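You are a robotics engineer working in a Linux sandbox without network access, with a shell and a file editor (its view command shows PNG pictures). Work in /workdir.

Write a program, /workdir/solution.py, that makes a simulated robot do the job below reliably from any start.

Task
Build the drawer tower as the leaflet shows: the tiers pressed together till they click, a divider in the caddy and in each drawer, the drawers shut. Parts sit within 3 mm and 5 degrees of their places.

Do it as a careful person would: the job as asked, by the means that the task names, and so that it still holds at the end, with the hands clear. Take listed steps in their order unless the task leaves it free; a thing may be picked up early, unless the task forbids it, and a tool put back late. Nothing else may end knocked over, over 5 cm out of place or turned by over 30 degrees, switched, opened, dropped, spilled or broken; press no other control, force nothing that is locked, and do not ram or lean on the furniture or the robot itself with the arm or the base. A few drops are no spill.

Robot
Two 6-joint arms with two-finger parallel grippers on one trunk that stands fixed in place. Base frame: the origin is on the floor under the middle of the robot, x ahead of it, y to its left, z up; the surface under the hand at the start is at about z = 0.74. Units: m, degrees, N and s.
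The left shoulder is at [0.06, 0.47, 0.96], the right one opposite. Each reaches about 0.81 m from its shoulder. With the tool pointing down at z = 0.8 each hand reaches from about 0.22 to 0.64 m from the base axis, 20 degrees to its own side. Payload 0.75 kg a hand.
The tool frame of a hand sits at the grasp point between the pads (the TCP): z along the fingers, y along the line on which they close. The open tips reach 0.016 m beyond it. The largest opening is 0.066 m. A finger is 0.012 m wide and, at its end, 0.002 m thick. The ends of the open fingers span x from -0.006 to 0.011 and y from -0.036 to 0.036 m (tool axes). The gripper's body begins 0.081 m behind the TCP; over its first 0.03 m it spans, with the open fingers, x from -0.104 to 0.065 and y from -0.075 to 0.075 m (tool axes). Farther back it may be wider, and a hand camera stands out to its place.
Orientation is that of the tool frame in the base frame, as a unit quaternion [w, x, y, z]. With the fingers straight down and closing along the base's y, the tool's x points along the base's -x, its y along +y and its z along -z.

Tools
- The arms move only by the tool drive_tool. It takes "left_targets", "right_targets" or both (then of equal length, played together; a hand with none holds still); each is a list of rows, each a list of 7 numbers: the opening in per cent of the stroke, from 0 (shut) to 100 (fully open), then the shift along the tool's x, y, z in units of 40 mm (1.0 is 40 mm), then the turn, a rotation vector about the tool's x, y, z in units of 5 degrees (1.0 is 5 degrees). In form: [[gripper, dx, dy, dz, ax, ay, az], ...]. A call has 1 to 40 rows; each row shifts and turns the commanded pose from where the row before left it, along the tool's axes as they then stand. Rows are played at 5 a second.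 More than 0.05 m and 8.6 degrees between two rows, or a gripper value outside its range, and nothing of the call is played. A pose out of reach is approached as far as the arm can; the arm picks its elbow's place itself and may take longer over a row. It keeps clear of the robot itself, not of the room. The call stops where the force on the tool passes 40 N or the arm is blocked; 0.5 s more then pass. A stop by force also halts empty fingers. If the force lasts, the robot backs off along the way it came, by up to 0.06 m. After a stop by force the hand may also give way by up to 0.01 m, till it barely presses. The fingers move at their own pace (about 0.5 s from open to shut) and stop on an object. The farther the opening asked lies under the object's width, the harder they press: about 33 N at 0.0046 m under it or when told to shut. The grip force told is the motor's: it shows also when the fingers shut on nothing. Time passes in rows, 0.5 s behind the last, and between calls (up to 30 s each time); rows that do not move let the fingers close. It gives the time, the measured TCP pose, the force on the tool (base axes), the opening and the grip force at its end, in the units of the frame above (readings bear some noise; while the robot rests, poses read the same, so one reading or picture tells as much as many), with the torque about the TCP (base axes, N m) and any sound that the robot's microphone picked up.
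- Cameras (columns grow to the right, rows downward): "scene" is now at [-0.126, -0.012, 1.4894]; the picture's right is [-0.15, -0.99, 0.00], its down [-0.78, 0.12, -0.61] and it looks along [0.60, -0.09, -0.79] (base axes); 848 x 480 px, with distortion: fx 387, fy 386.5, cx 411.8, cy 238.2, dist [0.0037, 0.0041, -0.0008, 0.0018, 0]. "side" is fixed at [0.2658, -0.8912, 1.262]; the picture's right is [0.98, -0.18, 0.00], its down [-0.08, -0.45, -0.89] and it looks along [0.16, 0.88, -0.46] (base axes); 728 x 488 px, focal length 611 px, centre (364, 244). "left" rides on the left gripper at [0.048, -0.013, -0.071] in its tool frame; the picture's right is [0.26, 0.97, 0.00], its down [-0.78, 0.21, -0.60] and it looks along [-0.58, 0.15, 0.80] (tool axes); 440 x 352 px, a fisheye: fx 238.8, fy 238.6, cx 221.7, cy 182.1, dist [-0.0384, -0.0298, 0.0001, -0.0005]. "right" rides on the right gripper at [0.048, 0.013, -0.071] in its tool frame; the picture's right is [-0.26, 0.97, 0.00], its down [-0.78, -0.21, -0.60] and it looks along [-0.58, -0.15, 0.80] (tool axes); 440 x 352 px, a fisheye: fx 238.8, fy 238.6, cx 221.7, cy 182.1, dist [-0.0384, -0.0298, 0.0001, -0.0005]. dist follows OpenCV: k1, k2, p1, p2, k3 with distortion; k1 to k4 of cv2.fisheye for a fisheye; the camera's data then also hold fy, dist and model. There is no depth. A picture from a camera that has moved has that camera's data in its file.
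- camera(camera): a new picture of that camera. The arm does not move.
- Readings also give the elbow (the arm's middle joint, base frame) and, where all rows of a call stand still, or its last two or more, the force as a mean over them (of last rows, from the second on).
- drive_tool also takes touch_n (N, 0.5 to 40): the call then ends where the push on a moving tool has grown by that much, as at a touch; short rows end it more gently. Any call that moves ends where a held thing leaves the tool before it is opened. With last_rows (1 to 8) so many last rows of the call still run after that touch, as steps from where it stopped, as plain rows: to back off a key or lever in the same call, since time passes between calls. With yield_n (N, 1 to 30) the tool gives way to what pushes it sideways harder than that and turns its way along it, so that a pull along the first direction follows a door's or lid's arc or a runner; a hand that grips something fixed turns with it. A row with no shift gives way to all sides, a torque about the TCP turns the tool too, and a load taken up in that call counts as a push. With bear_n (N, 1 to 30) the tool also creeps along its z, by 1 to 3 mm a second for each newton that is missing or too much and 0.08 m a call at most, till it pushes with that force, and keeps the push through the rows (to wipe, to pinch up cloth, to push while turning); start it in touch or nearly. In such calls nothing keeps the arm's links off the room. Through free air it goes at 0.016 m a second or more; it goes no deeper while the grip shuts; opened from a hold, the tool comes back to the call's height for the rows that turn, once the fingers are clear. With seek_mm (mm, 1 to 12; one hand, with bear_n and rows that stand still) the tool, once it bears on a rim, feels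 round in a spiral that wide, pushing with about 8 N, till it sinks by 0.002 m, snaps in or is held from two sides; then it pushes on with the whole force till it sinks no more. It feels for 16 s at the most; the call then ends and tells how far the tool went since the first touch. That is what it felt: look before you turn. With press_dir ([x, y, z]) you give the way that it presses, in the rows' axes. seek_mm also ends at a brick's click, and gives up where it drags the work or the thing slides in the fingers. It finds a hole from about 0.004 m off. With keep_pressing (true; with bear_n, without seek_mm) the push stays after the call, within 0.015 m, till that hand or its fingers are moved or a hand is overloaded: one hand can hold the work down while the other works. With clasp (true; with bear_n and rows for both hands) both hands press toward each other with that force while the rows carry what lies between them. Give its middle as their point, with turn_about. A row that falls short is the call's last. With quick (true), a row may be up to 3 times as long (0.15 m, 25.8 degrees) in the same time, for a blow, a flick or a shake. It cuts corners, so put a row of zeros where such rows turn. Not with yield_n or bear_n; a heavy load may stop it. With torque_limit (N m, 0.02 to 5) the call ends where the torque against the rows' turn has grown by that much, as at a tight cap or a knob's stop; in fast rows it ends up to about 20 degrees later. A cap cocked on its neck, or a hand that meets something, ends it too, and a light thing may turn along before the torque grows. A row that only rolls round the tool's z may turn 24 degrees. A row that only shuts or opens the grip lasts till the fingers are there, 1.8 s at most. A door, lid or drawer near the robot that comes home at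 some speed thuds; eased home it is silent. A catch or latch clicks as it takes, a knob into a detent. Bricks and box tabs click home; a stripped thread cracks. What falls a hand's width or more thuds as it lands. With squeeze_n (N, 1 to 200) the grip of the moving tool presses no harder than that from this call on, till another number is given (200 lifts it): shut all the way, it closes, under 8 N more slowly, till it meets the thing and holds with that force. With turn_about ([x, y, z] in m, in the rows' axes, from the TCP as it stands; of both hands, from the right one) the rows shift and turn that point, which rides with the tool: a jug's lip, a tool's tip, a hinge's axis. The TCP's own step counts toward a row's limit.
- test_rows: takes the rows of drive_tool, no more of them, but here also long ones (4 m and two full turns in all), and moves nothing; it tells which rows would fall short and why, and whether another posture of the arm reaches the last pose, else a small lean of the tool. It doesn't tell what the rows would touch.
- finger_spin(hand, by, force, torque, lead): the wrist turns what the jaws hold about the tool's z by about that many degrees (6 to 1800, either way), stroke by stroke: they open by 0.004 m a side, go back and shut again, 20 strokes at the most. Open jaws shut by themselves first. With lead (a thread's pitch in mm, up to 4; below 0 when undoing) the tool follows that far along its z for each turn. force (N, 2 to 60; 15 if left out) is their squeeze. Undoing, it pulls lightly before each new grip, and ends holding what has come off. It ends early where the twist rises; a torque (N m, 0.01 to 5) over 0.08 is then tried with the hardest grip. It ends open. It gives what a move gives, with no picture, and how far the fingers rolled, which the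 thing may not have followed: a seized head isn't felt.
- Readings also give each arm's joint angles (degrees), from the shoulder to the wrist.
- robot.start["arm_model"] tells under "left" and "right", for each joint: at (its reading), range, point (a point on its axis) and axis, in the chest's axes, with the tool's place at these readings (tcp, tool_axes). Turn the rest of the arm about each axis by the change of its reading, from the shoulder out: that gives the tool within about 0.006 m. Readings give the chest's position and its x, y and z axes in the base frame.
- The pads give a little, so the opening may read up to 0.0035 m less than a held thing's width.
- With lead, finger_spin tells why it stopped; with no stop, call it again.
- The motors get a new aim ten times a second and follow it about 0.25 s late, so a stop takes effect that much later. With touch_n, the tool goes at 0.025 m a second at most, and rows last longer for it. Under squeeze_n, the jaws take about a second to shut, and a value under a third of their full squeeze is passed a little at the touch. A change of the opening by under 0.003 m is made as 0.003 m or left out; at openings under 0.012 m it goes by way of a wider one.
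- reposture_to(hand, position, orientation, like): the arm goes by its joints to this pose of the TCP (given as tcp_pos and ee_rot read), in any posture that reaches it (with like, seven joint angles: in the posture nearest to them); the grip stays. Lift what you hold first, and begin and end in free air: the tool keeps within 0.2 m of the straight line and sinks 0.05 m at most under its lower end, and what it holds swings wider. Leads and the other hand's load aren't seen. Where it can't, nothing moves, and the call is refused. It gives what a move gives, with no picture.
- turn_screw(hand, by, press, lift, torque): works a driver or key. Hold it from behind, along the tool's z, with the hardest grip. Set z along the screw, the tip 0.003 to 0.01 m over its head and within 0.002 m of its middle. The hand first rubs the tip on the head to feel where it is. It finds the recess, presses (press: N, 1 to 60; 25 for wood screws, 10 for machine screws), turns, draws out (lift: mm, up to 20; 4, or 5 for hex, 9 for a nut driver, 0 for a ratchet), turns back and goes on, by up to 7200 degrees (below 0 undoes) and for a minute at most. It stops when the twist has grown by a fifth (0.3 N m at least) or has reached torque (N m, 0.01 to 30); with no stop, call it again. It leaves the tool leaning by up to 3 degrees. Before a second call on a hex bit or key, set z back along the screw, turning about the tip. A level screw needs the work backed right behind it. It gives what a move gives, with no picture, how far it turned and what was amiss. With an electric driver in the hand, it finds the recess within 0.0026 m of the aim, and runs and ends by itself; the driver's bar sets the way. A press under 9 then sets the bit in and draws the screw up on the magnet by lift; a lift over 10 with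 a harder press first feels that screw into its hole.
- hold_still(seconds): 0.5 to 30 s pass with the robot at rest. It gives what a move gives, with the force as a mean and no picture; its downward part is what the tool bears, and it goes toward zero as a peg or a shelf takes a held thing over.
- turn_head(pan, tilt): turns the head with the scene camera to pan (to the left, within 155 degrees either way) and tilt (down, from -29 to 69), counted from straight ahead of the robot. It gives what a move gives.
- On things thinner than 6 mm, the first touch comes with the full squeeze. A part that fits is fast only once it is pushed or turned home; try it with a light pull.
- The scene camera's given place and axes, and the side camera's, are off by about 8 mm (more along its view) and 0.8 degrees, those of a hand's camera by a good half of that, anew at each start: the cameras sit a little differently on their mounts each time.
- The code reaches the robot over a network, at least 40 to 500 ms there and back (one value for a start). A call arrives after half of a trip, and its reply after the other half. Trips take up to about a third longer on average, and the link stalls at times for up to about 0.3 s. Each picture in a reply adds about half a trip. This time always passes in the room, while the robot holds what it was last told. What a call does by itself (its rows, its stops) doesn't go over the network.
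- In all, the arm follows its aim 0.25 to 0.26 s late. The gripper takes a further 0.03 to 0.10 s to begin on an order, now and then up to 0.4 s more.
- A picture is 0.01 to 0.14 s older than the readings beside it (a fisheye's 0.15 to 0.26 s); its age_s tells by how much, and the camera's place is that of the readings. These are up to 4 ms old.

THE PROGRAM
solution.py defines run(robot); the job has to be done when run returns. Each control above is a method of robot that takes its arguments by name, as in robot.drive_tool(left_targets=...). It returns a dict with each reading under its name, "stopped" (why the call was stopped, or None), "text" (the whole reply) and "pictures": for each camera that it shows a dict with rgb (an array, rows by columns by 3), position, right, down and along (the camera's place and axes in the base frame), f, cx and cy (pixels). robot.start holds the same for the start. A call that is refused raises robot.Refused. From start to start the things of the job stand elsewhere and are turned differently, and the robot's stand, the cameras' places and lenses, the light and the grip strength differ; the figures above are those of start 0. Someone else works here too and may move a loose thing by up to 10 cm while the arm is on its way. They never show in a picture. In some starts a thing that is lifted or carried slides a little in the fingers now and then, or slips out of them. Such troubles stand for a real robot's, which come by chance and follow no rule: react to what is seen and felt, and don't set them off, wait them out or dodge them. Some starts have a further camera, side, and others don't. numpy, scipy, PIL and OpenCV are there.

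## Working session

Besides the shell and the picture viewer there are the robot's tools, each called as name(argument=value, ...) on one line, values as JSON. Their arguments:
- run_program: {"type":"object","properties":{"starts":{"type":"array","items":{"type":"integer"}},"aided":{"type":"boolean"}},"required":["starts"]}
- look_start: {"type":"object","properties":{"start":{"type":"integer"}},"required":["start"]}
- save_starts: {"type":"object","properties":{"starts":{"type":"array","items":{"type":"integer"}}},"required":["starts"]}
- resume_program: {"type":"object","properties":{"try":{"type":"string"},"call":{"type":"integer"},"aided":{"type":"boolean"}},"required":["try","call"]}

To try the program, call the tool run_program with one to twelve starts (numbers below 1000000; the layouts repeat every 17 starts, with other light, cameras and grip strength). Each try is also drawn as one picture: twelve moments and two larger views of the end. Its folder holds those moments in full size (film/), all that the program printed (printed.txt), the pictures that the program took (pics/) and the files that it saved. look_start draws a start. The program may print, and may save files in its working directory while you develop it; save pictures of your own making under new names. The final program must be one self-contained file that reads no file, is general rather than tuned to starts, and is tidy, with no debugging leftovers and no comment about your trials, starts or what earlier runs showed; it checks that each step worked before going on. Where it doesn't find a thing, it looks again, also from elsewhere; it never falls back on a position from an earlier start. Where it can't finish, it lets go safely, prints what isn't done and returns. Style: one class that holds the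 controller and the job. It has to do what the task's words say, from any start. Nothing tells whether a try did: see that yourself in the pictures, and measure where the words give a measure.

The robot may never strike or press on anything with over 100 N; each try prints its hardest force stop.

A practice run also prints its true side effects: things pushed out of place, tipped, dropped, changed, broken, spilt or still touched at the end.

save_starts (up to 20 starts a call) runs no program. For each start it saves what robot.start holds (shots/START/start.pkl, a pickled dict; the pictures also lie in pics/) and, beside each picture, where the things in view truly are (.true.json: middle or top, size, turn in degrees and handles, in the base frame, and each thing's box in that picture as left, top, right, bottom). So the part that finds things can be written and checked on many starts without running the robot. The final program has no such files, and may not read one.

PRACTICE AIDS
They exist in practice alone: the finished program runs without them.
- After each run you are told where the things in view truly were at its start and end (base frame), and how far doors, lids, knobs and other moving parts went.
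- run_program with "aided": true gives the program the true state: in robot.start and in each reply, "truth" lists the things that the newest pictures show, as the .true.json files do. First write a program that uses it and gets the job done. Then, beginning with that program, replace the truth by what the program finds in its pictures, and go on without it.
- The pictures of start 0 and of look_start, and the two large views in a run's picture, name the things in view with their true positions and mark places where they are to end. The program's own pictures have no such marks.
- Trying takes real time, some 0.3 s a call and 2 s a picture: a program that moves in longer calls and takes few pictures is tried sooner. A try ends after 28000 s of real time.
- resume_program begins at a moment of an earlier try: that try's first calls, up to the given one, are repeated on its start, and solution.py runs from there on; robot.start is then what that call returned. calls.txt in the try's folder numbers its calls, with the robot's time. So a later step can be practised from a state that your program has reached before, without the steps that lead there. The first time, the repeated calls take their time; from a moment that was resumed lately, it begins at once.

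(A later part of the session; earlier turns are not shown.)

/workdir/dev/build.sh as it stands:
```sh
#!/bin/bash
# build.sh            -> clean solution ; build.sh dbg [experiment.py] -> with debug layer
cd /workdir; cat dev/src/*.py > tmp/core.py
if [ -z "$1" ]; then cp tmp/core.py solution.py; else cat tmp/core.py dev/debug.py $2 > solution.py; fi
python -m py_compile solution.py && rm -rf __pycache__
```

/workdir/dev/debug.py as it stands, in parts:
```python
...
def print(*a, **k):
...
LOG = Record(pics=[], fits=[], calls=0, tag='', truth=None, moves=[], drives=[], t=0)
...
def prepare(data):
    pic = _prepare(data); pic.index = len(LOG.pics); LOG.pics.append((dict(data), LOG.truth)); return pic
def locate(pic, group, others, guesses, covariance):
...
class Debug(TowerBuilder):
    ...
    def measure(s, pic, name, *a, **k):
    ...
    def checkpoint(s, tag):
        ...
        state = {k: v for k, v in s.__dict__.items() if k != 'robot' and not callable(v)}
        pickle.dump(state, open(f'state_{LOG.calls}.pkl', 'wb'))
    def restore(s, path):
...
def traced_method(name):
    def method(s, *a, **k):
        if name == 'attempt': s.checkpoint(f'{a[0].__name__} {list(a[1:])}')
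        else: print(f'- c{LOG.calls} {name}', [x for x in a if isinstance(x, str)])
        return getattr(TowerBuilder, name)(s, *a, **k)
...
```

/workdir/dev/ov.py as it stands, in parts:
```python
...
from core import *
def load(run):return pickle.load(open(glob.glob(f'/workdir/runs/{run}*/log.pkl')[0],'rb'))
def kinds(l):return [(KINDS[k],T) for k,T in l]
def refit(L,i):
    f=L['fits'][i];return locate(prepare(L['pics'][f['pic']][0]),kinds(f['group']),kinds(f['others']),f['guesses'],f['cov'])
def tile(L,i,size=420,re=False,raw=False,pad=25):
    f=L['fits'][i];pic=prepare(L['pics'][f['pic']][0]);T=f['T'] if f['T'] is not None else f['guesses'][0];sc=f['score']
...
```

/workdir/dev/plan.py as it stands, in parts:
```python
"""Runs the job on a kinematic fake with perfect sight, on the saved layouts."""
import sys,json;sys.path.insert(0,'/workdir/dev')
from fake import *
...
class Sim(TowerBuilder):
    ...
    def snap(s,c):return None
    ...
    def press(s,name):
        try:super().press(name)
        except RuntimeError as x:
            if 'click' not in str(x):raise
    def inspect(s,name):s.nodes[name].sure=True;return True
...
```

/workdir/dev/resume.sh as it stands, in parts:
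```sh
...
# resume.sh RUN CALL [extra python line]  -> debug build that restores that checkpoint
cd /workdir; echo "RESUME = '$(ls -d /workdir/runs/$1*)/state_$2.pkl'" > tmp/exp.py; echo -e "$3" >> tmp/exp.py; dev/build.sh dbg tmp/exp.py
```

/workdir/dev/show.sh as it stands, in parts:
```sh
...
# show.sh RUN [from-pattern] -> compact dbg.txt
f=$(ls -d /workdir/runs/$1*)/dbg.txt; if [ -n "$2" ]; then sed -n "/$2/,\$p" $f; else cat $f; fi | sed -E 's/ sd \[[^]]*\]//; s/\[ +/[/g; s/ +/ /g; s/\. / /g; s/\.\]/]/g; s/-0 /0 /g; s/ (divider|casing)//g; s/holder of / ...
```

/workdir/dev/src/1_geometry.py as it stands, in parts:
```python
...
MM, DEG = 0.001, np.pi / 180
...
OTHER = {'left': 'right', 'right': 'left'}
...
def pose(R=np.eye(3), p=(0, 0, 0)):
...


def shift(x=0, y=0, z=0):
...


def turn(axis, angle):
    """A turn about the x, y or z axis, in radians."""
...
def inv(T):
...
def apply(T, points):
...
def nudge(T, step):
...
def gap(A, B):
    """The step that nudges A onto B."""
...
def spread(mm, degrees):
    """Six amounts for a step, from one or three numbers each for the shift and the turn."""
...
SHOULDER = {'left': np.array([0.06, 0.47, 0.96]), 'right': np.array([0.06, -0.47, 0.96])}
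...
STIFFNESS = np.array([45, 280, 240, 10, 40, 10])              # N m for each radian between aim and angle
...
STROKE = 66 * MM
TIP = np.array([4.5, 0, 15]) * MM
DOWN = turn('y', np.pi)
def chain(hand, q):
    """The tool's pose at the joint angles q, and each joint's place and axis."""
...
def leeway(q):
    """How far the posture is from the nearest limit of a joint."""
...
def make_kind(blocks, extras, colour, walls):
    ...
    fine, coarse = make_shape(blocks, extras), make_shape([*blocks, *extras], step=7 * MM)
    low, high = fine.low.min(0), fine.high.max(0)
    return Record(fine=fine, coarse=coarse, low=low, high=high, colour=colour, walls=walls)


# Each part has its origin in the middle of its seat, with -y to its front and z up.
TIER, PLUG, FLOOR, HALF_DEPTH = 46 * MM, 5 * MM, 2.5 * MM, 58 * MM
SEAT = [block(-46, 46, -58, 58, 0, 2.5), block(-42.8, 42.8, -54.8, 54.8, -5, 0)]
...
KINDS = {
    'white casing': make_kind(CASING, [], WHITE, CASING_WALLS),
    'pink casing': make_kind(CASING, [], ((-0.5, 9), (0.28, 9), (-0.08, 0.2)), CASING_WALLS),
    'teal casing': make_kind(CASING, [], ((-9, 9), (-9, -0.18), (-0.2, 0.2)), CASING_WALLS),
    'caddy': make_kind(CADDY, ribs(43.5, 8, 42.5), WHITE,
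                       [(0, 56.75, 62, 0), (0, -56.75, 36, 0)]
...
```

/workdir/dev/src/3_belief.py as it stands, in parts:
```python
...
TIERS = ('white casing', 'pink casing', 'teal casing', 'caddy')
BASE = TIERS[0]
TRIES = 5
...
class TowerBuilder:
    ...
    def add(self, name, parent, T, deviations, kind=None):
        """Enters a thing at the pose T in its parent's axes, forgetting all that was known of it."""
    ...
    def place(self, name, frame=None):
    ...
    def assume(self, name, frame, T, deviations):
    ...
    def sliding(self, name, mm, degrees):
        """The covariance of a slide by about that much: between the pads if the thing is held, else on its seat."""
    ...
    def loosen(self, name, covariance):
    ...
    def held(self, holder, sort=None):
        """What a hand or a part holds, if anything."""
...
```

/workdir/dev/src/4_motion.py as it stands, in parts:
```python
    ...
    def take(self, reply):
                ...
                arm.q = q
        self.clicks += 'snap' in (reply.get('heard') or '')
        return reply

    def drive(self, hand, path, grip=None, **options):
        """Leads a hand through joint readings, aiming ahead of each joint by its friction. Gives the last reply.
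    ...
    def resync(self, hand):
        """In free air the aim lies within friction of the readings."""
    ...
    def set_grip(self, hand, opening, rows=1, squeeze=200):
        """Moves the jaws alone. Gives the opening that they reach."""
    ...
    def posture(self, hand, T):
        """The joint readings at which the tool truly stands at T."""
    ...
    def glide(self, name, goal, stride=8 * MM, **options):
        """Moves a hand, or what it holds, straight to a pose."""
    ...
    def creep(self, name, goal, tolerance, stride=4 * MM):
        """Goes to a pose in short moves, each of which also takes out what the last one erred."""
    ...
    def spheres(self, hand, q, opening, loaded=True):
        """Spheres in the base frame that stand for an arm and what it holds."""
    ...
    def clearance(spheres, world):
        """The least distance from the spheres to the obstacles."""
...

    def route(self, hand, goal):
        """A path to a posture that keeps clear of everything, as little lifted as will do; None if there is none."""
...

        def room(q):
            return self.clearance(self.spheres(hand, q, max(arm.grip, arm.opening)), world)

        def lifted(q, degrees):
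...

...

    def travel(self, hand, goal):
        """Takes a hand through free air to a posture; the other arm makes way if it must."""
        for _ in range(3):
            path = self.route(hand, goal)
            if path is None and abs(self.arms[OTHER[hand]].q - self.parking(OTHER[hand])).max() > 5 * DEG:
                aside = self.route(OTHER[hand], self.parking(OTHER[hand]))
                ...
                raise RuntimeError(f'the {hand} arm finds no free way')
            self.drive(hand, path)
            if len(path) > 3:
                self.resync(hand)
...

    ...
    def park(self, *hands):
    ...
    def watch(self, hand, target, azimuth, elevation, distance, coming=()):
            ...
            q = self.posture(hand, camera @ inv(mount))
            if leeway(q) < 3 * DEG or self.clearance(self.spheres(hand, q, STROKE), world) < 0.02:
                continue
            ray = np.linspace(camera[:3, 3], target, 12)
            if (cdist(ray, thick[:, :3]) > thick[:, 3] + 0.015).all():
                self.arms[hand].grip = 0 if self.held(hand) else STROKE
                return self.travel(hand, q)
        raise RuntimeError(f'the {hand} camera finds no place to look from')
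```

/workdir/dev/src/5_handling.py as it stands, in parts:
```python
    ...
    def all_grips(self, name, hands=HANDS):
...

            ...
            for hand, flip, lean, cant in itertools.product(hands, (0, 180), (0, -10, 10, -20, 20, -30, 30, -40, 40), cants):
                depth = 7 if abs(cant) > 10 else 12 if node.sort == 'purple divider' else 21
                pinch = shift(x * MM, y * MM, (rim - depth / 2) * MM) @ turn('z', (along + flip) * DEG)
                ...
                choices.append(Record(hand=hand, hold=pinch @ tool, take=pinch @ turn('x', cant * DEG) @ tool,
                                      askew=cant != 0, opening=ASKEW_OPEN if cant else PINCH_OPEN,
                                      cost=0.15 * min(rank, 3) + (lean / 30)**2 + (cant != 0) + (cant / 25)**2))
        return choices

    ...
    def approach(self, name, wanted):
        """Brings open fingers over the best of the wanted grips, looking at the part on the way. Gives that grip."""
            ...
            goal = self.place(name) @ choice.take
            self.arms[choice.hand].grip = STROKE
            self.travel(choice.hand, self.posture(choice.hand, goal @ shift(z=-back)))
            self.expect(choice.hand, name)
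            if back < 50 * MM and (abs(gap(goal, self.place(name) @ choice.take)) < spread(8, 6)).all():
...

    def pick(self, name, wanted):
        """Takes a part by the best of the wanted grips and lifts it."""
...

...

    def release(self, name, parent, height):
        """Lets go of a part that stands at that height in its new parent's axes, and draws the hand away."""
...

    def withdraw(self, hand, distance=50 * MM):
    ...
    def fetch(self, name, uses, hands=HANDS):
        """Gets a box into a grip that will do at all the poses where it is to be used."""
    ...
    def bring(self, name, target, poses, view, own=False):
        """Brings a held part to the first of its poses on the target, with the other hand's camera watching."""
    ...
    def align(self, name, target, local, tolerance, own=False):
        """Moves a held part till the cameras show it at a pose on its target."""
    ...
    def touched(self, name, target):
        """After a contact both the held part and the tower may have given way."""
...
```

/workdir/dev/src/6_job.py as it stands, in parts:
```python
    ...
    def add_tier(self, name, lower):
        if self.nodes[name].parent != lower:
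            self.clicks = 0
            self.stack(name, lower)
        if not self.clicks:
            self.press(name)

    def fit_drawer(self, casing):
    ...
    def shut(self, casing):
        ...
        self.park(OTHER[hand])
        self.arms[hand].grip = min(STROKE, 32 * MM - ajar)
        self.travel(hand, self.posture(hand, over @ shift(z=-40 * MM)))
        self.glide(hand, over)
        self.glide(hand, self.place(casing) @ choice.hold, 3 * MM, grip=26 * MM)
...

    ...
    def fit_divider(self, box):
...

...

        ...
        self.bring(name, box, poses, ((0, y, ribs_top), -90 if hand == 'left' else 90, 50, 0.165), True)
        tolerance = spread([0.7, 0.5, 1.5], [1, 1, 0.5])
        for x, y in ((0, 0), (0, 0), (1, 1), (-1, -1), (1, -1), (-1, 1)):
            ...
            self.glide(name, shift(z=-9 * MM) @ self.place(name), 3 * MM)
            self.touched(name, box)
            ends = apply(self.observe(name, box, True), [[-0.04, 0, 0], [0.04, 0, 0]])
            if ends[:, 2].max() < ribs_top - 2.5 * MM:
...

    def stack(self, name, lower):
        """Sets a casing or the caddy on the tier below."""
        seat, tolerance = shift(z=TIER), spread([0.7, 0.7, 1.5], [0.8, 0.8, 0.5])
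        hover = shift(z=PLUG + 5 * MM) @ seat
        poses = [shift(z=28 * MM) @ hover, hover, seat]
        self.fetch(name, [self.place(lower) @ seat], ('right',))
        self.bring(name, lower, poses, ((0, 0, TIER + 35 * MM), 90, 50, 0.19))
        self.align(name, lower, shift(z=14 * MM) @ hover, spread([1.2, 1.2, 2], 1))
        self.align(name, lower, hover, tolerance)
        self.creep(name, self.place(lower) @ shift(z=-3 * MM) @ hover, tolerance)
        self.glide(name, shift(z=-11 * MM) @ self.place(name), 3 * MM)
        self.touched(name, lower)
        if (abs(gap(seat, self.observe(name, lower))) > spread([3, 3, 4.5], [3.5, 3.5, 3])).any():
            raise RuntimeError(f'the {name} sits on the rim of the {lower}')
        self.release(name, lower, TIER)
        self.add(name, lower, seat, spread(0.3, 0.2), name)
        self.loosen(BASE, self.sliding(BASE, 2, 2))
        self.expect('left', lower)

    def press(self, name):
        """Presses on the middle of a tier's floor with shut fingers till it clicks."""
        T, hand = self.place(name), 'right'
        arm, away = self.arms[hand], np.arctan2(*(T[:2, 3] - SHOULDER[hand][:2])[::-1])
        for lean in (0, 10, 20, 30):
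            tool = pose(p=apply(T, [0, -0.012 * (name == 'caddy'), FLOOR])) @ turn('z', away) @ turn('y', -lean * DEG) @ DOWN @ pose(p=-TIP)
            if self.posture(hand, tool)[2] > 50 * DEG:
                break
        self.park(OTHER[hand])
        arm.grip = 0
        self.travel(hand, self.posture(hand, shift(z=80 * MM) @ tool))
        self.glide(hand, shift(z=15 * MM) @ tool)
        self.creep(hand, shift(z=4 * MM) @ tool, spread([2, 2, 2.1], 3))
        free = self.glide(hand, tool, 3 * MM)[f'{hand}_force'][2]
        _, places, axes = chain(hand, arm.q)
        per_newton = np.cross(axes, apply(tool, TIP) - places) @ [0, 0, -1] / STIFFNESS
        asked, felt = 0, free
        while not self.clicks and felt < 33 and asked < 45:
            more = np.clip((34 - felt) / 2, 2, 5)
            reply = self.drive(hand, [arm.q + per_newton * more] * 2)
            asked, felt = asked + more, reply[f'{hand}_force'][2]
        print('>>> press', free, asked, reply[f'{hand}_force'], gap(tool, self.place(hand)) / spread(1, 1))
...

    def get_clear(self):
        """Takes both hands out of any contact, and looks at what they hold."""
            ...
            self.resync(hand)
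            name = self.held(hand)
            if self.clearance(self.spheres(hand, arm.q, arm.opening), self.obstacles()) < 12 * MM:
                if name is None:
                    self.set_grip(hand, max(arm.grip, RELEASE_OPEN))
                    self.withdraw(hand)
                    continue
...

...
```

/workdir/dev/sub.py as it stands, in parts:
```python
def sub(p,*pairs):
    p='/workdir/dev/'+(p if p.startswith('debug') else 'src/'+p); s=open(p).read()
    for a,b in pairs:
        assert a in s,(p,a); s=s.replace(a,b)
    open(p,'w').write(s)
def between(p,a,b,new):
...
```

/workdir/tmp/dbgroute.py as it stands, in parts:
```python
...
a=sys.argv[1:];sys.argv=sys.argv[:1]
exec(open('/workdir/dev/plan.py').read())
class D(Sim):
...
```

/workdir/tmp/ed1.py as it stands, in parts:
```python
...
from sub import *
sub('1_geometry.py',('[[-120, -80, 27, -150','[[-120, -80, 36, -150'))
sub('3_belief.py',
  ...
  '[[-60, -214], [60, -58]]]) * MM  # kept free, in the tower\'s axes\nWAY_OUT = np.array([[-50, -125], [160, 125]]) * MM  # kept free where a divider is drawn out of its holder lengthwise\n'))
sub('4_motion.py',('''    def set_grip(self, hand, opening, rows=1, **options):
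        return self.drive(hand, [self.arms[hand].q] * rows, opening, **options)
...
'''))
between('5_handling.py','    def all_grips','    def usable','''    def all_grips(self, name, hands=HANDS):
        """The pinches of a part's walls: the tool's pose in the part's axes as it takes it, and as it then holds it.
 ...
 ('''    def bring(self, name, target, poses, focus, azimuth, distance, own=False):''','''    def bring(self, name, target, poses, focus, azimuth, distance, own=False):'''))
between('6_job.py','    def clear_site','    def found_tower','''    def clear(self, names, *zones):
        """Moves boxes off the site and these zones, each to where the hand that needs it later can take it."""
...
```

```bash
cd /workdir && cat > tmp/ed3.py <<'EOF'
import sys; sys.path.insert(0,'/workdir/dev')
from sub import *
sub('4_motion.py',
 ("""        self.clicks += 'snap' in (reply.get('heard') or '')
""","""        heard = reply.get('heard') or ''
        self.clicks += heard.count('snap') - heard.count('pop')
"""),
 ('''    def travel(self, hand, goal):
        """Takes a hand through free air to a posture; the other arm makes way if it must."""
        for _ in range(3):
            path = self.route(hand, goal)
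''','''    def travel(self, hand, goal, grip=None):
        """Takes a hand through free air to a posture; the other arm makes way if it must."""
        for _ in range(3):
            path = self.route(hand, goal, grip)
'''),
 ('''                    path = self.route(hand, goal)
''','''                    path = self.route(hand, goal, grip)
'''),
 ('''            self.drive(hand, path)
            if len(path) > 3''','''            self.drive(hand, path, grip)
            if len(path) > 3'''),
 ('def route(self, hand, goal):','def route(self, hand, goal, grip=None):'),
 ('max(arm.grip, arm.opening)), world)','max(arm.grip, arm.opening, grip or 0)), world)'),
 ('''                self.arms[hand].grip = 0 if self.held(hand) else STROKE
                return self.travel(hand, q)
''','''                return self.travel(hand, q, 0 if self.held(hand) else STROKE)
'''),
 ('''            if leeway(q) < 3 * DEG or self.clearance(self.spheres(hand, q, STROKE), world) < 0.02:
''','''            if leeway(q) < 3 * DEG or any(self.clearance(self.spheres(hand, q, opening), world) < room
                                          for opening, room in ((STROKE, 0.02), (STROKE / 3, 0.01))):
'''))
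sub('5_handling.py',
 ('''            self.arms[choice.hand].grip = STROKE
            self.travel(choice.hand, self.posture(choice.hand, goal @ shift(z=-back)))
''','''            self.travel(choice.hand, self.posture(choice.hand, goal @ shift(z=-back)), STROKE)
'''),
 ('''                depth = 7 if abs(cant) > 10 else''','''                askew = abs(cant) > 7
                depth = 7 if askew else'''),
 ('''askew=cant != 0, opening''','''askew=askew, opening'''),
 ('''(cant != 0) + (cant / 25)**2))''','''0.4 * (cant != 0) + 2 * askew + (cant / 25)**2))'''))
between('5_handling.py','    def pick','    def release','''    def pinch(self, name, wanted):
        """Shuts the fingers on a part in the best of the wanted grips. Gives that grip as it has turned out."""
        choice = self.approach(name, wanted)
        hand, goal = choice.hand, self.place(name) @ choice.take
        self.glide(hand, goal @ shift(z=-26 * MM), grip=choice.opening)
        self.glide(hand, goal @ shift(z=-7 * MM))
        self.creep(hand, goal, spread([2, 1.5, 2.01], 2))
        choice.hold = nudge(choice.hold, gap(goal, self.place(hand)) * [1, 0, 1, 0, 1, 0])
        if not 0.8 * MM < self.set_grip(hand, 0, squeeze=5 if choice.askew else 200) < (14 if choice.askew else 9) * MM:
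            self.nodes[name].sure = False
            self.set_grip(hand, choice.opening)
            raise RuntimeError(f'the fingers have missed the {name}')
        return choice

    def pick(self, name, wanted):
        """Takes a part by the best of the wanted grips and lifts it."""
        for _ in range(TRIES):
            choice = self.pinch(name, wanted)
            if not choice.askew or self.draw_out(name, choice):
                break
        else:
            raise RuntimeError(f'the {name} does not come out of its holder')
        hand, up = choice.hand, self.place(name)[:3, 2]
        self.add(name, hand, inv(choice.hold), spread(0.2, 0.2), self.nodes[name].sort)
        self.loosen(name, self.sliding(name, *((7, 7) if choice.askew else (2, 2.5))))
        self.glide(hand, pose(p=up * 20 * MM) @ self.place(hand), 3 * MM)
        self.glide(hand, shift(z=25 * MM) @ self.place(hand) @ shift(z=-10 * MM))
        if choice.askew:
            self.measure(self.snap(hand), name)

    def way_out(self, name):
        """The pose of a divider's holder, turned so that x points away from the board's middle."""
        holder = self.nodes[self.nodes[name].parent].T
        return self.place('board') @ holder @ turn('z', np.pi * (holder[0, 0] * holder[0, 3] < 0))

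    def draw_out(self, name, choice):
        """Draws a divider that is pinched askew along its slot, in which it would jam if lifted. Tells if it is free.

        The fingers slide on it as long as much of it is in the slot, so they let go and take it anew for the last bit.
        """
        hand, holder = choice.hand, self.way_out(name)
        way, sign = holder[:3, 0], np.sign(holder[:3, 0] @ self.place(name)[:3, 0])
        inside = self.nodes[name].kind.high[0] + KINDS['holder'].high[0] - (inv(holder) @ self.place(name))[0, 3]
        last = inside < 36 * MM
        stroke = inside + 14 * MM if last else inside - 20 * MM
        self.loosen(name, np.diag(spread([12, 2, 0.2], [3, 0.5, 3])**2))
        self.nodes[name].sure = False
        self.glide(hand, pose(p=way * stroke) @ self.place(hand), 3 * MM)
        self.nodes[name].T = self.nodes[name].T @ shift(sign * (stroke - 6 * MM))
        choice.hold = shift(sign * 6 * MM) @ choice.hold
        self.set_grip(hand, 0 if last else choice.opening)
        if not last:
            self.withdraw(hand, 40 * MM)
        return last

''')
sub('1_geometry.py',("""    low, high = fine.low.min(0), fine.high.max(0)
    return Record(fine=fine, coarse=coarse, low=low, high=high,""","""    return Record(fine=fine, coarse=coarse, low=fine.low.min(0), high=fine.high.max(0),"""),
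 ("TIER, PLUG, FLOOR, HALF_DEPTH = 46 * MM, 5 * MM, 2.5 * MM, 58 * MM","TIER, PLUG, FLOOR, HALF_DEPTH, HALF_HOLDER = 46 * MM, 5 * MM, 2.5 * MM, 58 * MM, 25.5 * MM"))
sub('5_handling.py',("KINDS['holder'].high[0]","HALF_HOLDER"))
sub('6_job.py',
 ('''        if self.nodes[name].parent != lower:
            self.clicks = 0
            self.stack(name, lower)
        if not self.clicks:
            self.press(name)
''','''        if not self.clicked(name):
            self.stack(name, lower)
        if not self.clicked(name):
            self.press(name)

    def clicked(self, name):
        """Tells whether all joints of the tower up to this tier have been heard to click."""
        return self.clicks >= TIERS.index(name)
'''),
 ('''        self.arms[hand].grip = min(STROKE, 32 * MM - ajar)
        self.travel(hand, self.posture(hand, over @ shift(z=-40 * MM)))
''','''        self.travel(hand, self.posture(hand, over @ shift(z=-40 * MM)), min(STROKE, 32 * MM - ajar))
'''))
between('6_job.py','        tolerance = spread([0.7, 0.5, 1.5], [1, 1, 0.5])','            self.touched(name, box)\n            ends','''        tolerance = spread([0.7, 0.7, 1.5], [1.5, 1, 0.6])
        ahead = MM if hand == 'left' else -MM
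        for x, y in ((0, 0), (0, 0), (1, -1), (-1, 1), (1, 1), (-1, -1)):
            start = shift(x * MM, (y - 2.5) * ahead) @ hover
            self.align(name, box, shift(z=rim - ribs_top) @ start, 1.5 * tolerance, True)
            self.align(name, box, start, tolerance, True)
            self.creep(name, self.place(box) @ shift(z=-2.5 * MM) @ start, tolerance)
            for depth in (9.5, 14):
                self.glide(name, self.place(box) @ shift(0, 4.5 * ahead, -depth * MM) @ start, 2 * MM)
''')
between('6_job.py','    def stack','    def get_clear','''    def stack(self, name, lower):
        """Sets a casing or the caddy on the tier below: the front edge of its plug goes in first and finds the crossbar."""
        def hung(back, up, tilt):
            edge = shift(0, -HALF_DEPTH, -PLUG)
            return shift(0, back * MM, TIER + up * MM) @ edge @ turn('x', tilt * DEG) @ inv(edge)

        poses, tolerance = [hung(3.5, 38, 3), hung(3.5, 10, 3), hung(0, 0, 0)], spread([0.6, 1, 1.5], [1, 0.8, 0.6])
        self.fetch(name, [self.place(lower) @ T for T in poses[1:]], ('right',))
        self.bring(name, lower, poses, ((0, 0, TIER + 35 * MM), 90, 50, 0.19))
        self.align(name, lower, hung(3.5, 22, 3), 1.5 * tolerance)
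        self.align(name, lower, poses[1], tolerance)
        self.creep(name, self.place(lower) @ hung(3.5, 7, 3), tolerance)
        for way in ((3.5, 1, 3), (-2.5, -1, 3), (-3, -3, 0)):
            self.glide(name, self.place(lower) @ hung(*way), 2 * MM)
        self.release(name, lower, TIER + 1 * MM)
        self.add(name, lower, shift(z=TIER + 1 * MM), spread([1, 1, 2], [2, 2, 1]), name)
        self.loosen(BASE, self.sliding(BASE, 4, 2))
        seen = self.measure(self.snap('left'), name, stray=self.sliding(name, 6, 5))
        if not seen or (abs(gap(poses[-1], self.place(name, lower))) > spread([5, 5, 5], [2, 2, 4])).any():
            raise RuntimeError(f'the {name} sits on the rim of the {lower}')

    def press(self, name):
        """Presses on the middle of a tier's floor with shut fingers till it clicks."""
        T, hand = self.place(name), 'right'
        arm, away = self.arms[hand], np.arctan2(*(T[:2, 3] - SHOULDER[hand][:2])[::-1])
        spot = pose(p=apply(T, [0, -0.012 * (name == 'caddy'), FLOOR])) @ turn('z', away)
        for lean in (0, 10, 20, 30):
            tool = spot @ turn('y', -lean * DEG) @ DOWN @ pose(p=-TIP)
            if self.posture(hand, tool)[2] > 58 * DEG:
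                break
        self.park(OTHER[hand])
        self.travel(hand, self.posture(hand, shift(z=80 * MM) @ tool), 0)
        self.glide(hand, shift(z=15 * MM) @ tool)
        self.creep(hand, shift(z=4 * MM) @ tool, spread([2, 2, 2.1], 3))
        felt = self.glide(hand, tool, 3 * MM)[f'{hand}_force']
        _, places, axes = chain(hand, arm.q)
        per_newton = np.cross(axes, apply(tool, TIP) - places) @ [0, 0, -1] / STIFFNESS
        asked = 0
        while not self.clicked(name) and np.linalg.norm(felt) < 34 and asked < 45:
            more = np.clip((34 - np.linalg.norm(felt)) / 3, 1.5, 5)
            felt = self.drive(hand, [arm.q + per_newton * more] * 2)[f'{hand}_force']
            asked += more
        print('>>> press', asked, felt, gap(tool, self.place(hand)) / spread(1, 1))
        self.drive(hand, [arm.q - per_newton * asked * k / 6 for k in range(1, 7)])
        self.glide(hand, shift(z=80 * MM) @ self.place(hand))
        self.resync(hand)
        self.loosen(BASE, self.sliding(BASE, 3, 2))
        if not self.clicked(name):
            raise RuntimeError(f'the {name} does not click')

''')
sub('6_job.py',('''        if not self.clicked(name):
            self.press(name)

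''','''        if not self.clicked(name):
            self.press(name)
        self.assume(name, lower, shift(z=TIER), spread([0.3, 0.3, 1e3], [1e3, 1e3, 0.2]))
        self.add(name, lower, shift(z=TIER), spread(0.3, 0.2), name)

'''))
sub('debug.py',
 ("LOG.pics.append((dict(data), LOG.truth))","LOG.pics.append(({**data, 'rgb': cv2.imencode('.jpg', np.asarray(data['rgb'], np.uint8), [cv2.IMWRITE_JPEG_QUALITY, 97, cv2.IMWRITE_JPEG_SAMPLING_FACTOR, cv2.IMWRITE_JPEG_SAMPLING_FACTOR_444])[1]}, LOG.truth))"),
 ("""        pickle.dump(state, open""","""        state['nodes'] = {k: Record(**{**vars(n), 'kind': None}) for k, n in s.nodes.items()}
        pickle.dump(state, open"""),
 ("if name == 'attempt': s.checkpoint(f'{a[0].__name__} {list(a[1:])}')","if name == 'attempt': s.checkpoint(f'{a[0].__name__} {list(a[1:])}')\n        elif name == 'get_clear': s.checkpoint('get_clear')"))
s=open('/workdir/dev/ov.py').read()
s=s.replace("def load(run):return pickle.load(open(glob.glob(f'/workdir/runs/{run}*/log.pkl')[0],'rb'))","""def load(run):
    L=pickle.load(open(sorted(glob.glob(f'/workdir/runs/{run}*/log.pkl'),key=len)[0],'rb'))
    for d,t in L['pics']:
        if d['rgb'].ndim<3:d['rgb']=cv2.imdecode(d['rgb'],1)
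    return L""")
open('/workdir/dev/ov.py','w').write(s)
EOF
python tmp/ed3.py && sed -i 's#f=$(ls -d /workdir/runs/$1\*)/dbg.txt#f=$(ls -d /workdir/runs/$1* | head -1)/dbg.txt#' dev/show.sh && sed -i 's#ls -d /workdir/runs/$1\*)#ls -d /workdir/runs/$1* | head -1)#' dev/resume.sh && python - <<'EOF'
s=open('/workdir/dev/plan.py').read()
s=s.replace("""        try:super().press(name)
        except RuntimeError as x:
            if 'click' not in str(x):raise""","""        s.clicks+=1;super().press(name)""")
open('/workdir/dev/plan.py','w').write(s)
EOF
python -c "import cv2;print(cv2.__version__, cv2.IMWRITE_JPEG_SAMPLING_FACTOR_444)"; dev/build.sh dbg && cd tmp/p && (timeout 560 python ../../dev/plan.py 11 2 12 1 5 6 7 8 9 > a.txt 2>&1 & timeout 560 python ../../dev/plan.py 4 0 15 3 10 13 14 16 > b.txt 2>&1; wait; cat a.txt b.txt | sed -E 's/ \[[-0-9,]*\]//g' | cut -c1-300)
```

```text
4.12.0 1118481
11 tea:r0 whi:r10 SITE 0.41 -0.02 180; dra:l0 pur:l20 pin:r0 dra:l0 dra:l0 pur:l20c20 pur:l20c13 tea:r0 dra:l0 pur:l20c33 pur:l20c26 cad:r0 yel:r20 done 13 troubles 0 15s
2 dra:r20 whi:r0 SITE 0.38 -0.01 170; dra:r20 dra:l0 pur:l10 pin:r0 dra:l0 pur:l10c14 pur:l20c7 tea:r0 dra:l0 pur:l20c26 pur:l20c20 cad:r0 yel:r20 done 13 troubles 0 22s
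12 dra:l20 whi:l20 SITE 0.42 -0.00 180; dra:r0 dra:l10 pur:l10 pin:r0 dra:l0 pur:l20c7 tea:r0 dra:l0 pur:l20c26 pur:l20c20 cad:r10 yel:r30 done 13 troubles 0 17s
1 tea:r0 whi:r0 SITE 0.38 0.00 180; dra:l0 pur:l10 pin:r0 dra:l0 pur:l20 tea:r0 dra:l0 dra:l0 pur:l10c21 pur:l10c21 cad:r0 yel:r20 done 13 troubles 0 16s
5 tea:r0 whi:l10 SITE 0.36 -0.02 180; dra:l0 pur:l10 pin:r0 dra:l0 pur:l10 tea:r0 dra:l0 pur:l20 cad:r20 yel:r10 done 13 troubles 0 18s
6 tea:r0 whi:l10 SITE 0.38 -0.00 180; dra:l0 pur:l10 pin:r0 dra:l0 pur:l10 tea:r0 dra:l0 pur:l20 cad:r0 yel:r20 done 13 troubles 0 17s
7 dra:l0 whi:l10 SITE 0.36 0.03 180; dra:l0 pur:l0 pin:r0 dra:l0 pur:l0 tea:r0 dra:l0 pur:l10 cad:r10 yel:r30 done 13 troubles 0 15s
8 tea:r0 whi:l10 SITE 0.41 -0.00 180; dra:l0 pur:l10 pin:r10 dra:l10 pur:l10 tea:r0 dra:l0 pur:l20 cad:r10 yel:r30 done 13 troubles 0 14s
9 whi:l10 SITE 0.41 0.01 180; dra:l0 pur:l10 pin:r0 dra:l0 pur:l10 tea:r10 dra:l0 pur:l20c7 cad:r10 yel:r30 done 13 troubles 0 10s
4 tea:r10 whi:l20 SITE 0.42 -0.00 180; dra:l0 pur:l10 pin:r0 dra:l0 pur:l20 tea:r0 dra:l0 pur:l20c13 pur:l20c13 cad:r10 yel:r30 done 13 troubles 0 13s
0 whi:r0 SITE 0.35 0.00 170; dra:l0 pur:l0 pin:r0 dra:l0 pur:l10 tea:r0 dra:l0 pur:l10c14 pur:l20c7 cad:r0 yel:r20 done 13 troubles 0 15s
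15 tea:r0 whi:l10 SITE 0.38 -0.02 180; dra:l0 pur:l10 pin:r0 dra:l0 pur:l20 tea:r0 dra:l0 pur:l20c13 pur:l20c13 cad:r0 yel:r10 done 13 troubles 0 15s
3 tea:r0 whi:l10 SITE 0.36 -0.00 180; dra:l0 pur:l0 pin:r0 dra:l0 pur:l10 tea:r0 dra:l0 pur:l10 cad:r0 yel:r20 done 13 troubles 0 17s
10 tea:r0 dra:l0 whi:l20 SITE 0.41 -0.00 180; dra:l0 pur:l10 pin:r0 dra:l0 pur:l10 tea:r0 dra:l10 pur:l20c7 cad:r0 yel:r30 done 13 troubles 0 16s
13 whi:l10 SITE 0.36 -0.00 180; dra:l0 pur:l0 pin:r0 dra:l0 pur:l10 tea:r0 dra:l0 pur:l20c7 cad:r0 yel:r20 done 13 troubles 0 13s
14 tea:r0 dra:r10 whi:r0 SITE 0.35 -0.00 180; dra:r20 dra:l0 pur:l0 pin:r0 dra:l0 pur:l10 tea:r0 dra:l0 pur:l20c7 cad:r0 yel:r10 done 13 troubles 0 24s
16 whi:l0 SITE 0.30 0.01 180; dra:l0 pur:l0 pin:r0 dra:l0 pur:l0 tea:r0 dra:l0 pur:l0 cad:r0 yel:r10 done 13 troubles 0 14s
```

```bash
cd /workdir && cat > tmp/ed4.py <<'EOF'
import sys; sys.path.insert(0,'/workdir/dev')
from sub import *
sub('6_job.py',('''            name = self.held(hand)
            if self.clearance(''','''            name = self.held(hand)
            if name in TIERS[1:] and self.clicked(name):
                self.release(name, TIERS[TIERS.index(name) - 1], TIER)
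                continue
            if self.clearance('''))
EOF
python tmp/ed4.py && dev/build.sh dbg
```

```text
(no output)
```

run_program(starts=[0,1,2,3,4,11], aided=true)

```text
start 0: the program ran to its end; ended at 268 s after 81 calls; force stops 0; side effects: none; picture: runs/031_start0/film.png
truly, at the start (base frame, m): small cream drawer middle [0.388, 0.112, 0.773], turned 83.0 degrees; low purple divider middle [0.501, 0.124, 0.767], turned -102.0 degrees; small cream drawer middle [0.435, 0.315, 0.773], turned 81.0 degrees; low purple divider middle [0.548, 0.114, 0.767], turned -102.0 degrees; small cream drawer middle [0.578, 0.276, 0.773], turned 172.0 degrees; low purple divider middle [0.595, 0.104, 0.767], turned -102.0 degrees; tall yellow divider middle [0.486, -0.19, 0.776], turned -102.0 degrees; pink casing middle [0.319, -0.362, 0.778], turned -40.0 degrees; teal casing middle [0.36, -0.165, 0.778], turned 60.0 degrees; white brush caddy middle [0.483, -0.411, 0.786], turned -19.0 degrees; grey work board middle [0.43, -0.02, 0.752], turned -102.0 degrees; white casing middle [0.474, -0.029, 0.778], turned -102.0 degrees
truly, at the end (base frame, m): small cream drawer middle [0.388, 0.112, 0.773], turned 83.0 degrees; low purple divider middle [0.501, 0.124, 0.767], turned -102.0 degrees; small cream drawer middle [0.435, 0.315, 0.773], turned 81.0 degrees; low purple divider middle [0.548, 0.114, 0.767], turned -102.0 degrees; small cream drawer middle [0.578, 0.276, 0.773], turned 172.0 degrees; low purple divider middle [0.595, 0.104, 0.767], turned -102.0 degrees; tall yellow divider middle [0.486, -0.19, 0.776], turned -102.0 degrees; pink casing middle [0.319, -0.362, 0.778], turned -40.0 degrees; teal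 casing middle [0.36, -0.165, 0.778], turned 60.0 degrees; white brush caddy middle [0.483, -0.411, 0.786], turned -19.0 degrees; white casing middle [0.461, -0.01, 0.779], turned -100.0 degrees; grey work board middle [0.43, -0.02, 0.752], turned -102.0 degrees; drawer tower leaflet middle [0.785, -0.062, 0.873], turned -108.0 degrees
44 Trouble: the white casing has slipped out of the fingers.
52 Trouble: the left arm does not arrive.
62 Trouble: the left arm does not arrive.
72 Trouble: the left arm does not arrive.
81 Trouble: the left arm does not arrive.
81 Not done: setting up the white casing, the drawer in the white casing, the divider in the white casing, the pi

start 1: the program ran to its end; ended at 1360 s after 728 calls; force stops 0; side effects: none; picture: runs/031_start1/film.png
truly, at the start (base frame, m): small cream drawer middle [0.367, 0.158, 0.773], turned 152.0 degrees; low purple divider middle [0.518, 0.12, 0.767], turned -100.0 degrees; small cream drawer middle [0.428, 0.347, 0.773], turned 65.0 degrees; low purple divider middle [0.565, 0.111, 0.767], turned -100.0 degrees; small cream drawer middle [0.593, 0.277, 0.773], turned 61.0 degrees; low purple divider middle [0.612, 0.103, 0.767], turned -100.0 degrees; tall yellow divider middle [0.512, -0.194, 0.776], turned -100.0 degrees; pink casing middle [0.318, -0.393, 0.776], turned -155.0 degrees; teal casing middle [0.338, -0.044, 0.778], turned -107.0 degrees; white brush caddy middle [0.513, -0.393, 0.786], turned 35.0 degrees; grey work board middle [0.451, -0.026, 0.752], turned -100.0 degrees; white casing middle [0.495, -0.034, 0.778], turned -100.0 degrees
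truly, at the end (base frame, m): small cream drawer middle [0.374, -0.111, 0.781], turned 166.0 degrees; low purple divider middle [0.371, -0.124, 0.778], turned -14.0 degrees; small cream drawer middle [0.375, -0.113, 0.873], turned 166.0 degrees; low purple divider middle [0.371, -0.125, 0.825], turned -14.0 degrees; small cream drawer middle [0.374, -0.112, 0.827], turned 166.0 degrees; low purple divider middle [0.612, 0.103, 0.767], turned -100.0 degrees; tall yellow divider middle [0.512, -0.194, 0.776], turned -100.0 degrees; pink casing middle [0.371, -0.126, 0.825], turned 166.0 degrees; teal casing middle [0.371, -0.126, 0.871], turned 166.0 degrees; white brush caddy middle [0.513, -0.393, 0.786], turned 35.0 degrees; white casing middle [0.371, -0.126, 0.778], turned 166.0 degrees; grey work board middle [0.451, -0.026, 0.752], turned -100.0 degrees
354 Trouble: the teal casing sits on the rim of the pink casing.
396 Trouble: the teal casing sits on the rim of the pink casing.
457 Trouble: the teal casing does not click.
572 Trouble: the drawer 2 does not go into the teal casing.
652 Trouble: the drawer 2 does not go into the teal casing.
713 Trouble: there is no way to take the purple divider 3.
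716 Trouble: there is no way to take the purple divider 3.
720 Trouble: there is no way to take the purple divider 3.
724 Trouble: there is no way to take the purple divider 3.
728 Trouble: there is no way to take the purple divider 3.
728 Not done: the divider in the teal casing, the caddy on the teal casing, the divider in the caddy, the last loo

start 2: the program ran to its end; ended at 752 s after 389 calls; force stops 0; side effects: none; picture: runs/031_start2/film.png
truly, at the start (base frame, m): small cream drawer middle [0.378, 0.095, 0.773], turned -124.0 degrees; low purple divider middle [0.536, 0.103, 0.767], turned -104.0 degrees; small cream drawer middle [0.465, 0.338, 0.773], turned 25.0 degrees; low purple divider middle [0.582, 0.092, 0.767], turned -104.0 degrees; small cream drawer middle [0.613, 0.228, 0.773], turned -102.0 degrees; low purple divider middle [0.629, 0.08, 0.767], turned -104.0 degrees; tall yellow divider middle [0.51, -0.21, 0.776], turned -104.0 degrees; pink casing middle [0.286, -0.363, 0.778], turned -122.0 degrees; teal casing middle [0.326, -0.151, 0.778], turned 170.0 degrees; white brush caddy middle [0.5, -0.425, 0.786], turned -144.0 degrees; grey work board middle [0.46, -0.038, 0.752], turned -104.0 degrees; white casing middle [0.504, -0.049, 0.778], turned -104.0 degrees
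truly, at the end (base frame, m): small cream drawer middle [0.373, -0.03, 0.781], turned 169.0 degrees; low purple divider middle [0.37, -0.043, 0.778], turned -11.0 degrees; small cream drawer middle [0.464, 0.338, 0.773], turned 26.0 degrees; low purple divider middle [0.582, 0.093, 0.767], turned -104.0 degrees; small cream drawer middle [0.373, -0.031, 0.827], turned 169.0 degrees; low purple divider middle [0.628, 0.081, 0.767], turned -104.0 degrees; tall yellow divider middle [0.51, -0.209, 0.776], turned -104.0 degrees; pink casing middle [0.37, -0.044, 0.825], turned 169.0 degrees; teal casing middle [0.321, -0.194, 0.779], turned 165.0 degrees; white brush caddy middle [0.501, -0.424, 0.786], turned -144.0 degrees; white casing middle [0.37, -0.044, 0.778], turned 169.0 degrees; grey work board middle [0.459, -0.037, 0.752], turned -104.0 degrees; towel middle [0.902, 0.318, 0.766], its own corners [[0.886, 0.226, 0.743], [0.961, 0.298, 0.743], [0.98, 0.414, 0.743], [0.832, 0.255, 0.773]], 20% lying open
343 Trouble: the purple divider 2 is not where it should be.
354 Trouble: the purple divider 2 is nowhere to be found.
365 Trouble: the purple divider 2 is nowhere to be found.
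377 Trouble: the purple divider 2 is nowhere to be found.
389 Trouble: the purple divider 2 is nowhere to be found.
389 Not done: the divider in the pink casing, the teal casing on the pink casing, the drawer in the teal casing, t

start 3: the program ran to its end; ended at 1658 s after 857 calls; force stops 0; side effects: none; picture: runs/031_start3/film.png
truly, at the start (base frame, m): small cream drawer middle [0.343, 0.215, 0.773], turned -84.0 degrees; low purple divider middle [0.467, 0.212, 0.767], turned -87.0 degrees; small cream drawer middle [0.293, 0.39, 0.773], turned 173.0 degrees; low purple divider middle [0.514, 0.215, 0.767], turned -87.0 degrees; small cream drawer middle [0.487, 0.414, 0.773], turned -14.0 degrees; low purple divider middle [0.562, 0.217, 0.767], turned -87.0 degrees; tall yellow divider middle [0.533, -0.095, 0.776], turned -87.0 degrees; pink casing middle [0.345, -0.244, 0.778], turned 99.0 degrees; teal casing middle [0.325, 0.047, 0.778], turned 161.0 degrees; white brush caddy middle [0.632, -0.264, 0.784], turned -169.0 degrees; grey work board middle [0.435, 0.055, 0.752], turned -87.0 degrees; white casing middle [0.48, 0.058, 0.778], turned -87.0 degrees
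truly, at the end (base frame, m): small cream drawer middle [0.361, -0.04, 0.781], turned 179.0 degrees; low purple divider middle [0.36, -0.053, 0.778], turned -1.0 degrees; small cream drawer middle [0.361, -0.041, 0.827], turned 179.0 degrees; low purple divider middle [0.36, -0.054, 0.825], turned 179.0 degrees; small cream drawer middle [0.361, -0.042, 0.873], turned 179.0 degrees; low purple divider middle [0.361, -0.055, 0.871], turned -1.0 degrees; tall yellow divider middle [0.36, -0.063, 0.922], turned 179.0 degrees; pink casing middle [0.36, -0.056, 0.825], turned 179.0 degrees; teal casing middle [0.36, -0.056, 0.871], turned 179.0 degrees; white brush caddy middle [0.36, -0.056, 0.925], turned 179.0 degrees
75 Trouble: the drawer 2 is not where it should be.
353 Trouble: the fingers have missed the purple divider 2.
371 Trouble: the fingers have missed the purple divider 2.
390 Trouble: the fingers have missed the purple divider 2.
409 Trouble: the fingers have missed the purple divider 2.
500 Trouble: the teal casing sits on the rim of the pink casing.
553 Trouble: the teal casing sits on the rim of the pink casing.
591 Trouble: the teal casing sits on the rim of the pink casing.
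705 Trouble: the fingers have missed the purple divider 3.

start 4: the program ran to its end; ended at 1112 s after 525 calls; force stops 0; side effects: none; picture: runs/031_start4/film.png
truly, at the start (base frame, m): small cream drawer middle [0.431, 0.183, 0.773], turned -89.0 degrees; low purple divider middle [0.553, 0.169, 0.767], turned -92.0 degrees; small cream drawer middle [0.426, 0.362, 0.773], turned 139.0 degrees; low purple divider middle [0.601, 0.167, 0.767], turned -92.0 degrees; small cream drawer middle [0.591, 0.404, 0.77], turned -169.0 degrees; low purple divider middle [0.649, 0.165, 0.767], turned -92.0 degrees; tall yellow divider middle [0.59, -0.143, 0.776], turned -92.0 degrees; pink casing middle [0.383, -0.272, 0.778], turned -178.0 degrees; teal casing middle [0.405, -0.03, 0.778], turned -69.0 degrees; white brush caddy middle [0.582, -0.323, 0.786], turned -144.0 degrees; grey work board middle [0.507, 0.016, 0.752], turned -92.0 degrees; white casing middle [0.552, 0.014, 0.778], turned -92.0 degrees
truly, at the end (base frame, m): small cream drawer middle [0.425, -0.023, 0.781], turned 178.0 degrees; low purple divider middle [0.425, -0.037, 0.778], turned -2.0 degrees; small cream drawer middle [0.426, -0.024, 0.827], turned 178.0 degrees; low purple divider middle [0.425, -0.037, 0.825], turned -2.0 degrees; small cream drawer middle [0.424, -0.024, 0.873], turned 178.0 degrees; low purple divider middle [0.647, 0.169, 0.768], turned -92.0 degrees; tall yellow divider middle [0.589, -0.142, 0.776], turned -92.0 degrees; pink casing middle [0.425, -0.037, 0.825], turned 178.0 degrees; teal casing middle [0.425, -0.037, 0.871], turned 178.0 degrees; white brush caddy middle [0.582, -0.322, 0.786], turned -144.0 degrees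; white casing middle [0.425, -0.037, 0.778], turned 178.0 degrees; grey work board middle [0.505, 0.016, 0.752], turned -92.0 degrees; drawer tower leaflet middle [0.883, 0.098, 0.873], turned -106.0 degrees; towel middle [0.87, 0.452, 0.766], its own corners [[0.872, 0.359, 0.743], [0.931, 0.444, 0.743], [0.927, 0.562, 0.743], [0.813, 0.377, 0.773]], 20% lying open
492 Trouble: the purple divider 3 is not where it should be.
501 Trouble: the purple divider 3 is not where it should be.
509 Trouble: the purple divider 3 is not where it should be.
517 Trouble: the purple divider 3 is not where it should be.
525 Trouble: the purple divider 3 is not where it should be.
525 Not done: the divider in the teal casing, the caddy on the teal casing, the divider in the caddy, the last loo

start 11: the program ran to its end; ended at 717 s after 318 calls; force stops 0; side effects: none; picture: runs/031_start11/film.png
truly, at the start (base frame, m): small cream drawer middle [0.415, 0.148, 0.773], turned 171.0 degrees; low purple divider middle [0.564, 0.112, 0.767], turned -102.0 degrees; small cream drawer middle [0.484, 0.336, 0.773], turned -157.0 degrees; low purple divider middle [0.611, 0.102, 0.767], turned -102.0 degrees; small cream drawer middle [0.616, 0.248, 0.773], turned -14.0 degrees; low purple divider middle [0.658, 0.092, 0.767], turned -102.0 degrees; tall yellow divider middle [0.549, -0.202, 0.776], turned -102.0 degrees; pink casing middle [0.385, -0.339, 0.778], turned 107.0 degrees; teal casing middle [0.396, -0.095, 0.778], turned 159.0 degrees; white brush caddy middle [0.543, -0.416, 0.786], turned -103.0 degrees; grey work board middle [0.493, -0.032, 0.752], turned -102.0 degrees; white casing middle [0.537, -0.041, 0.778], turned -102.0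 degrees
truly, at the end (base frame, m): small cream drawer middle [0.416, 0.014, 0.781], turned -180.0 degrees; low purple divider middle [0.415, 0.001, 0.778], turned 0.0 degrees; small cream drawer middle [0.482, 0.337, 0.773], turned -156.0 degrees; low purple divider middle [0.61, 0.104, 0.767], turned -102.0 degrees; small cream drawer middle [0.417, 0.013, 0.827], turned -180.0 degrees; low purple divider middle [0.657, 0.093, 0.767], turned -102.0 degrees; tall yellow divider middle [0.548, -0.201, 0.776], turned -102.0 degrees; pink casing middle [0.417, 0.001, 0.825], turned -180.0 degrees; teal casing middle [0.404, -0.15, 0.779], turned -180.0 degrees; white brush caddy middle [0.543, -0.415, 0.786], turned -103.0 degrees; grey work board middle [0.492, -0.031, 0.752], turned -102.0 degrees; white casing middle [0.417, 0.001, 0.778], turned -180.0 degrees; drawer tower leaflet middle [0.894, -0.013, 0.873], turned -102.0 degrees; towel middle [0.924, 0.338, 0.766], its own corners [[0.91, 0.246, 0.743], [0.983, 0.32, 0.743], [0.999, 0.437, 0.743], [0.856, 0.273, 0.773]], 20% lying open
278 Trouble: the purple divider 2 is not where it should be.
288 Trouble: the purple divider 2 is nowhere to be found.
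298 Trouble: the purple divider 2 is nowhere to be found.
308 Trouble: the purple divider 2 is nowhere to be found.
318 Trouble: the purple divider 2 is nowhere to be found.
318 Not done: the divider in the pink casing, the teal casing on the pink casing, the drawer in the teal casing, t
```

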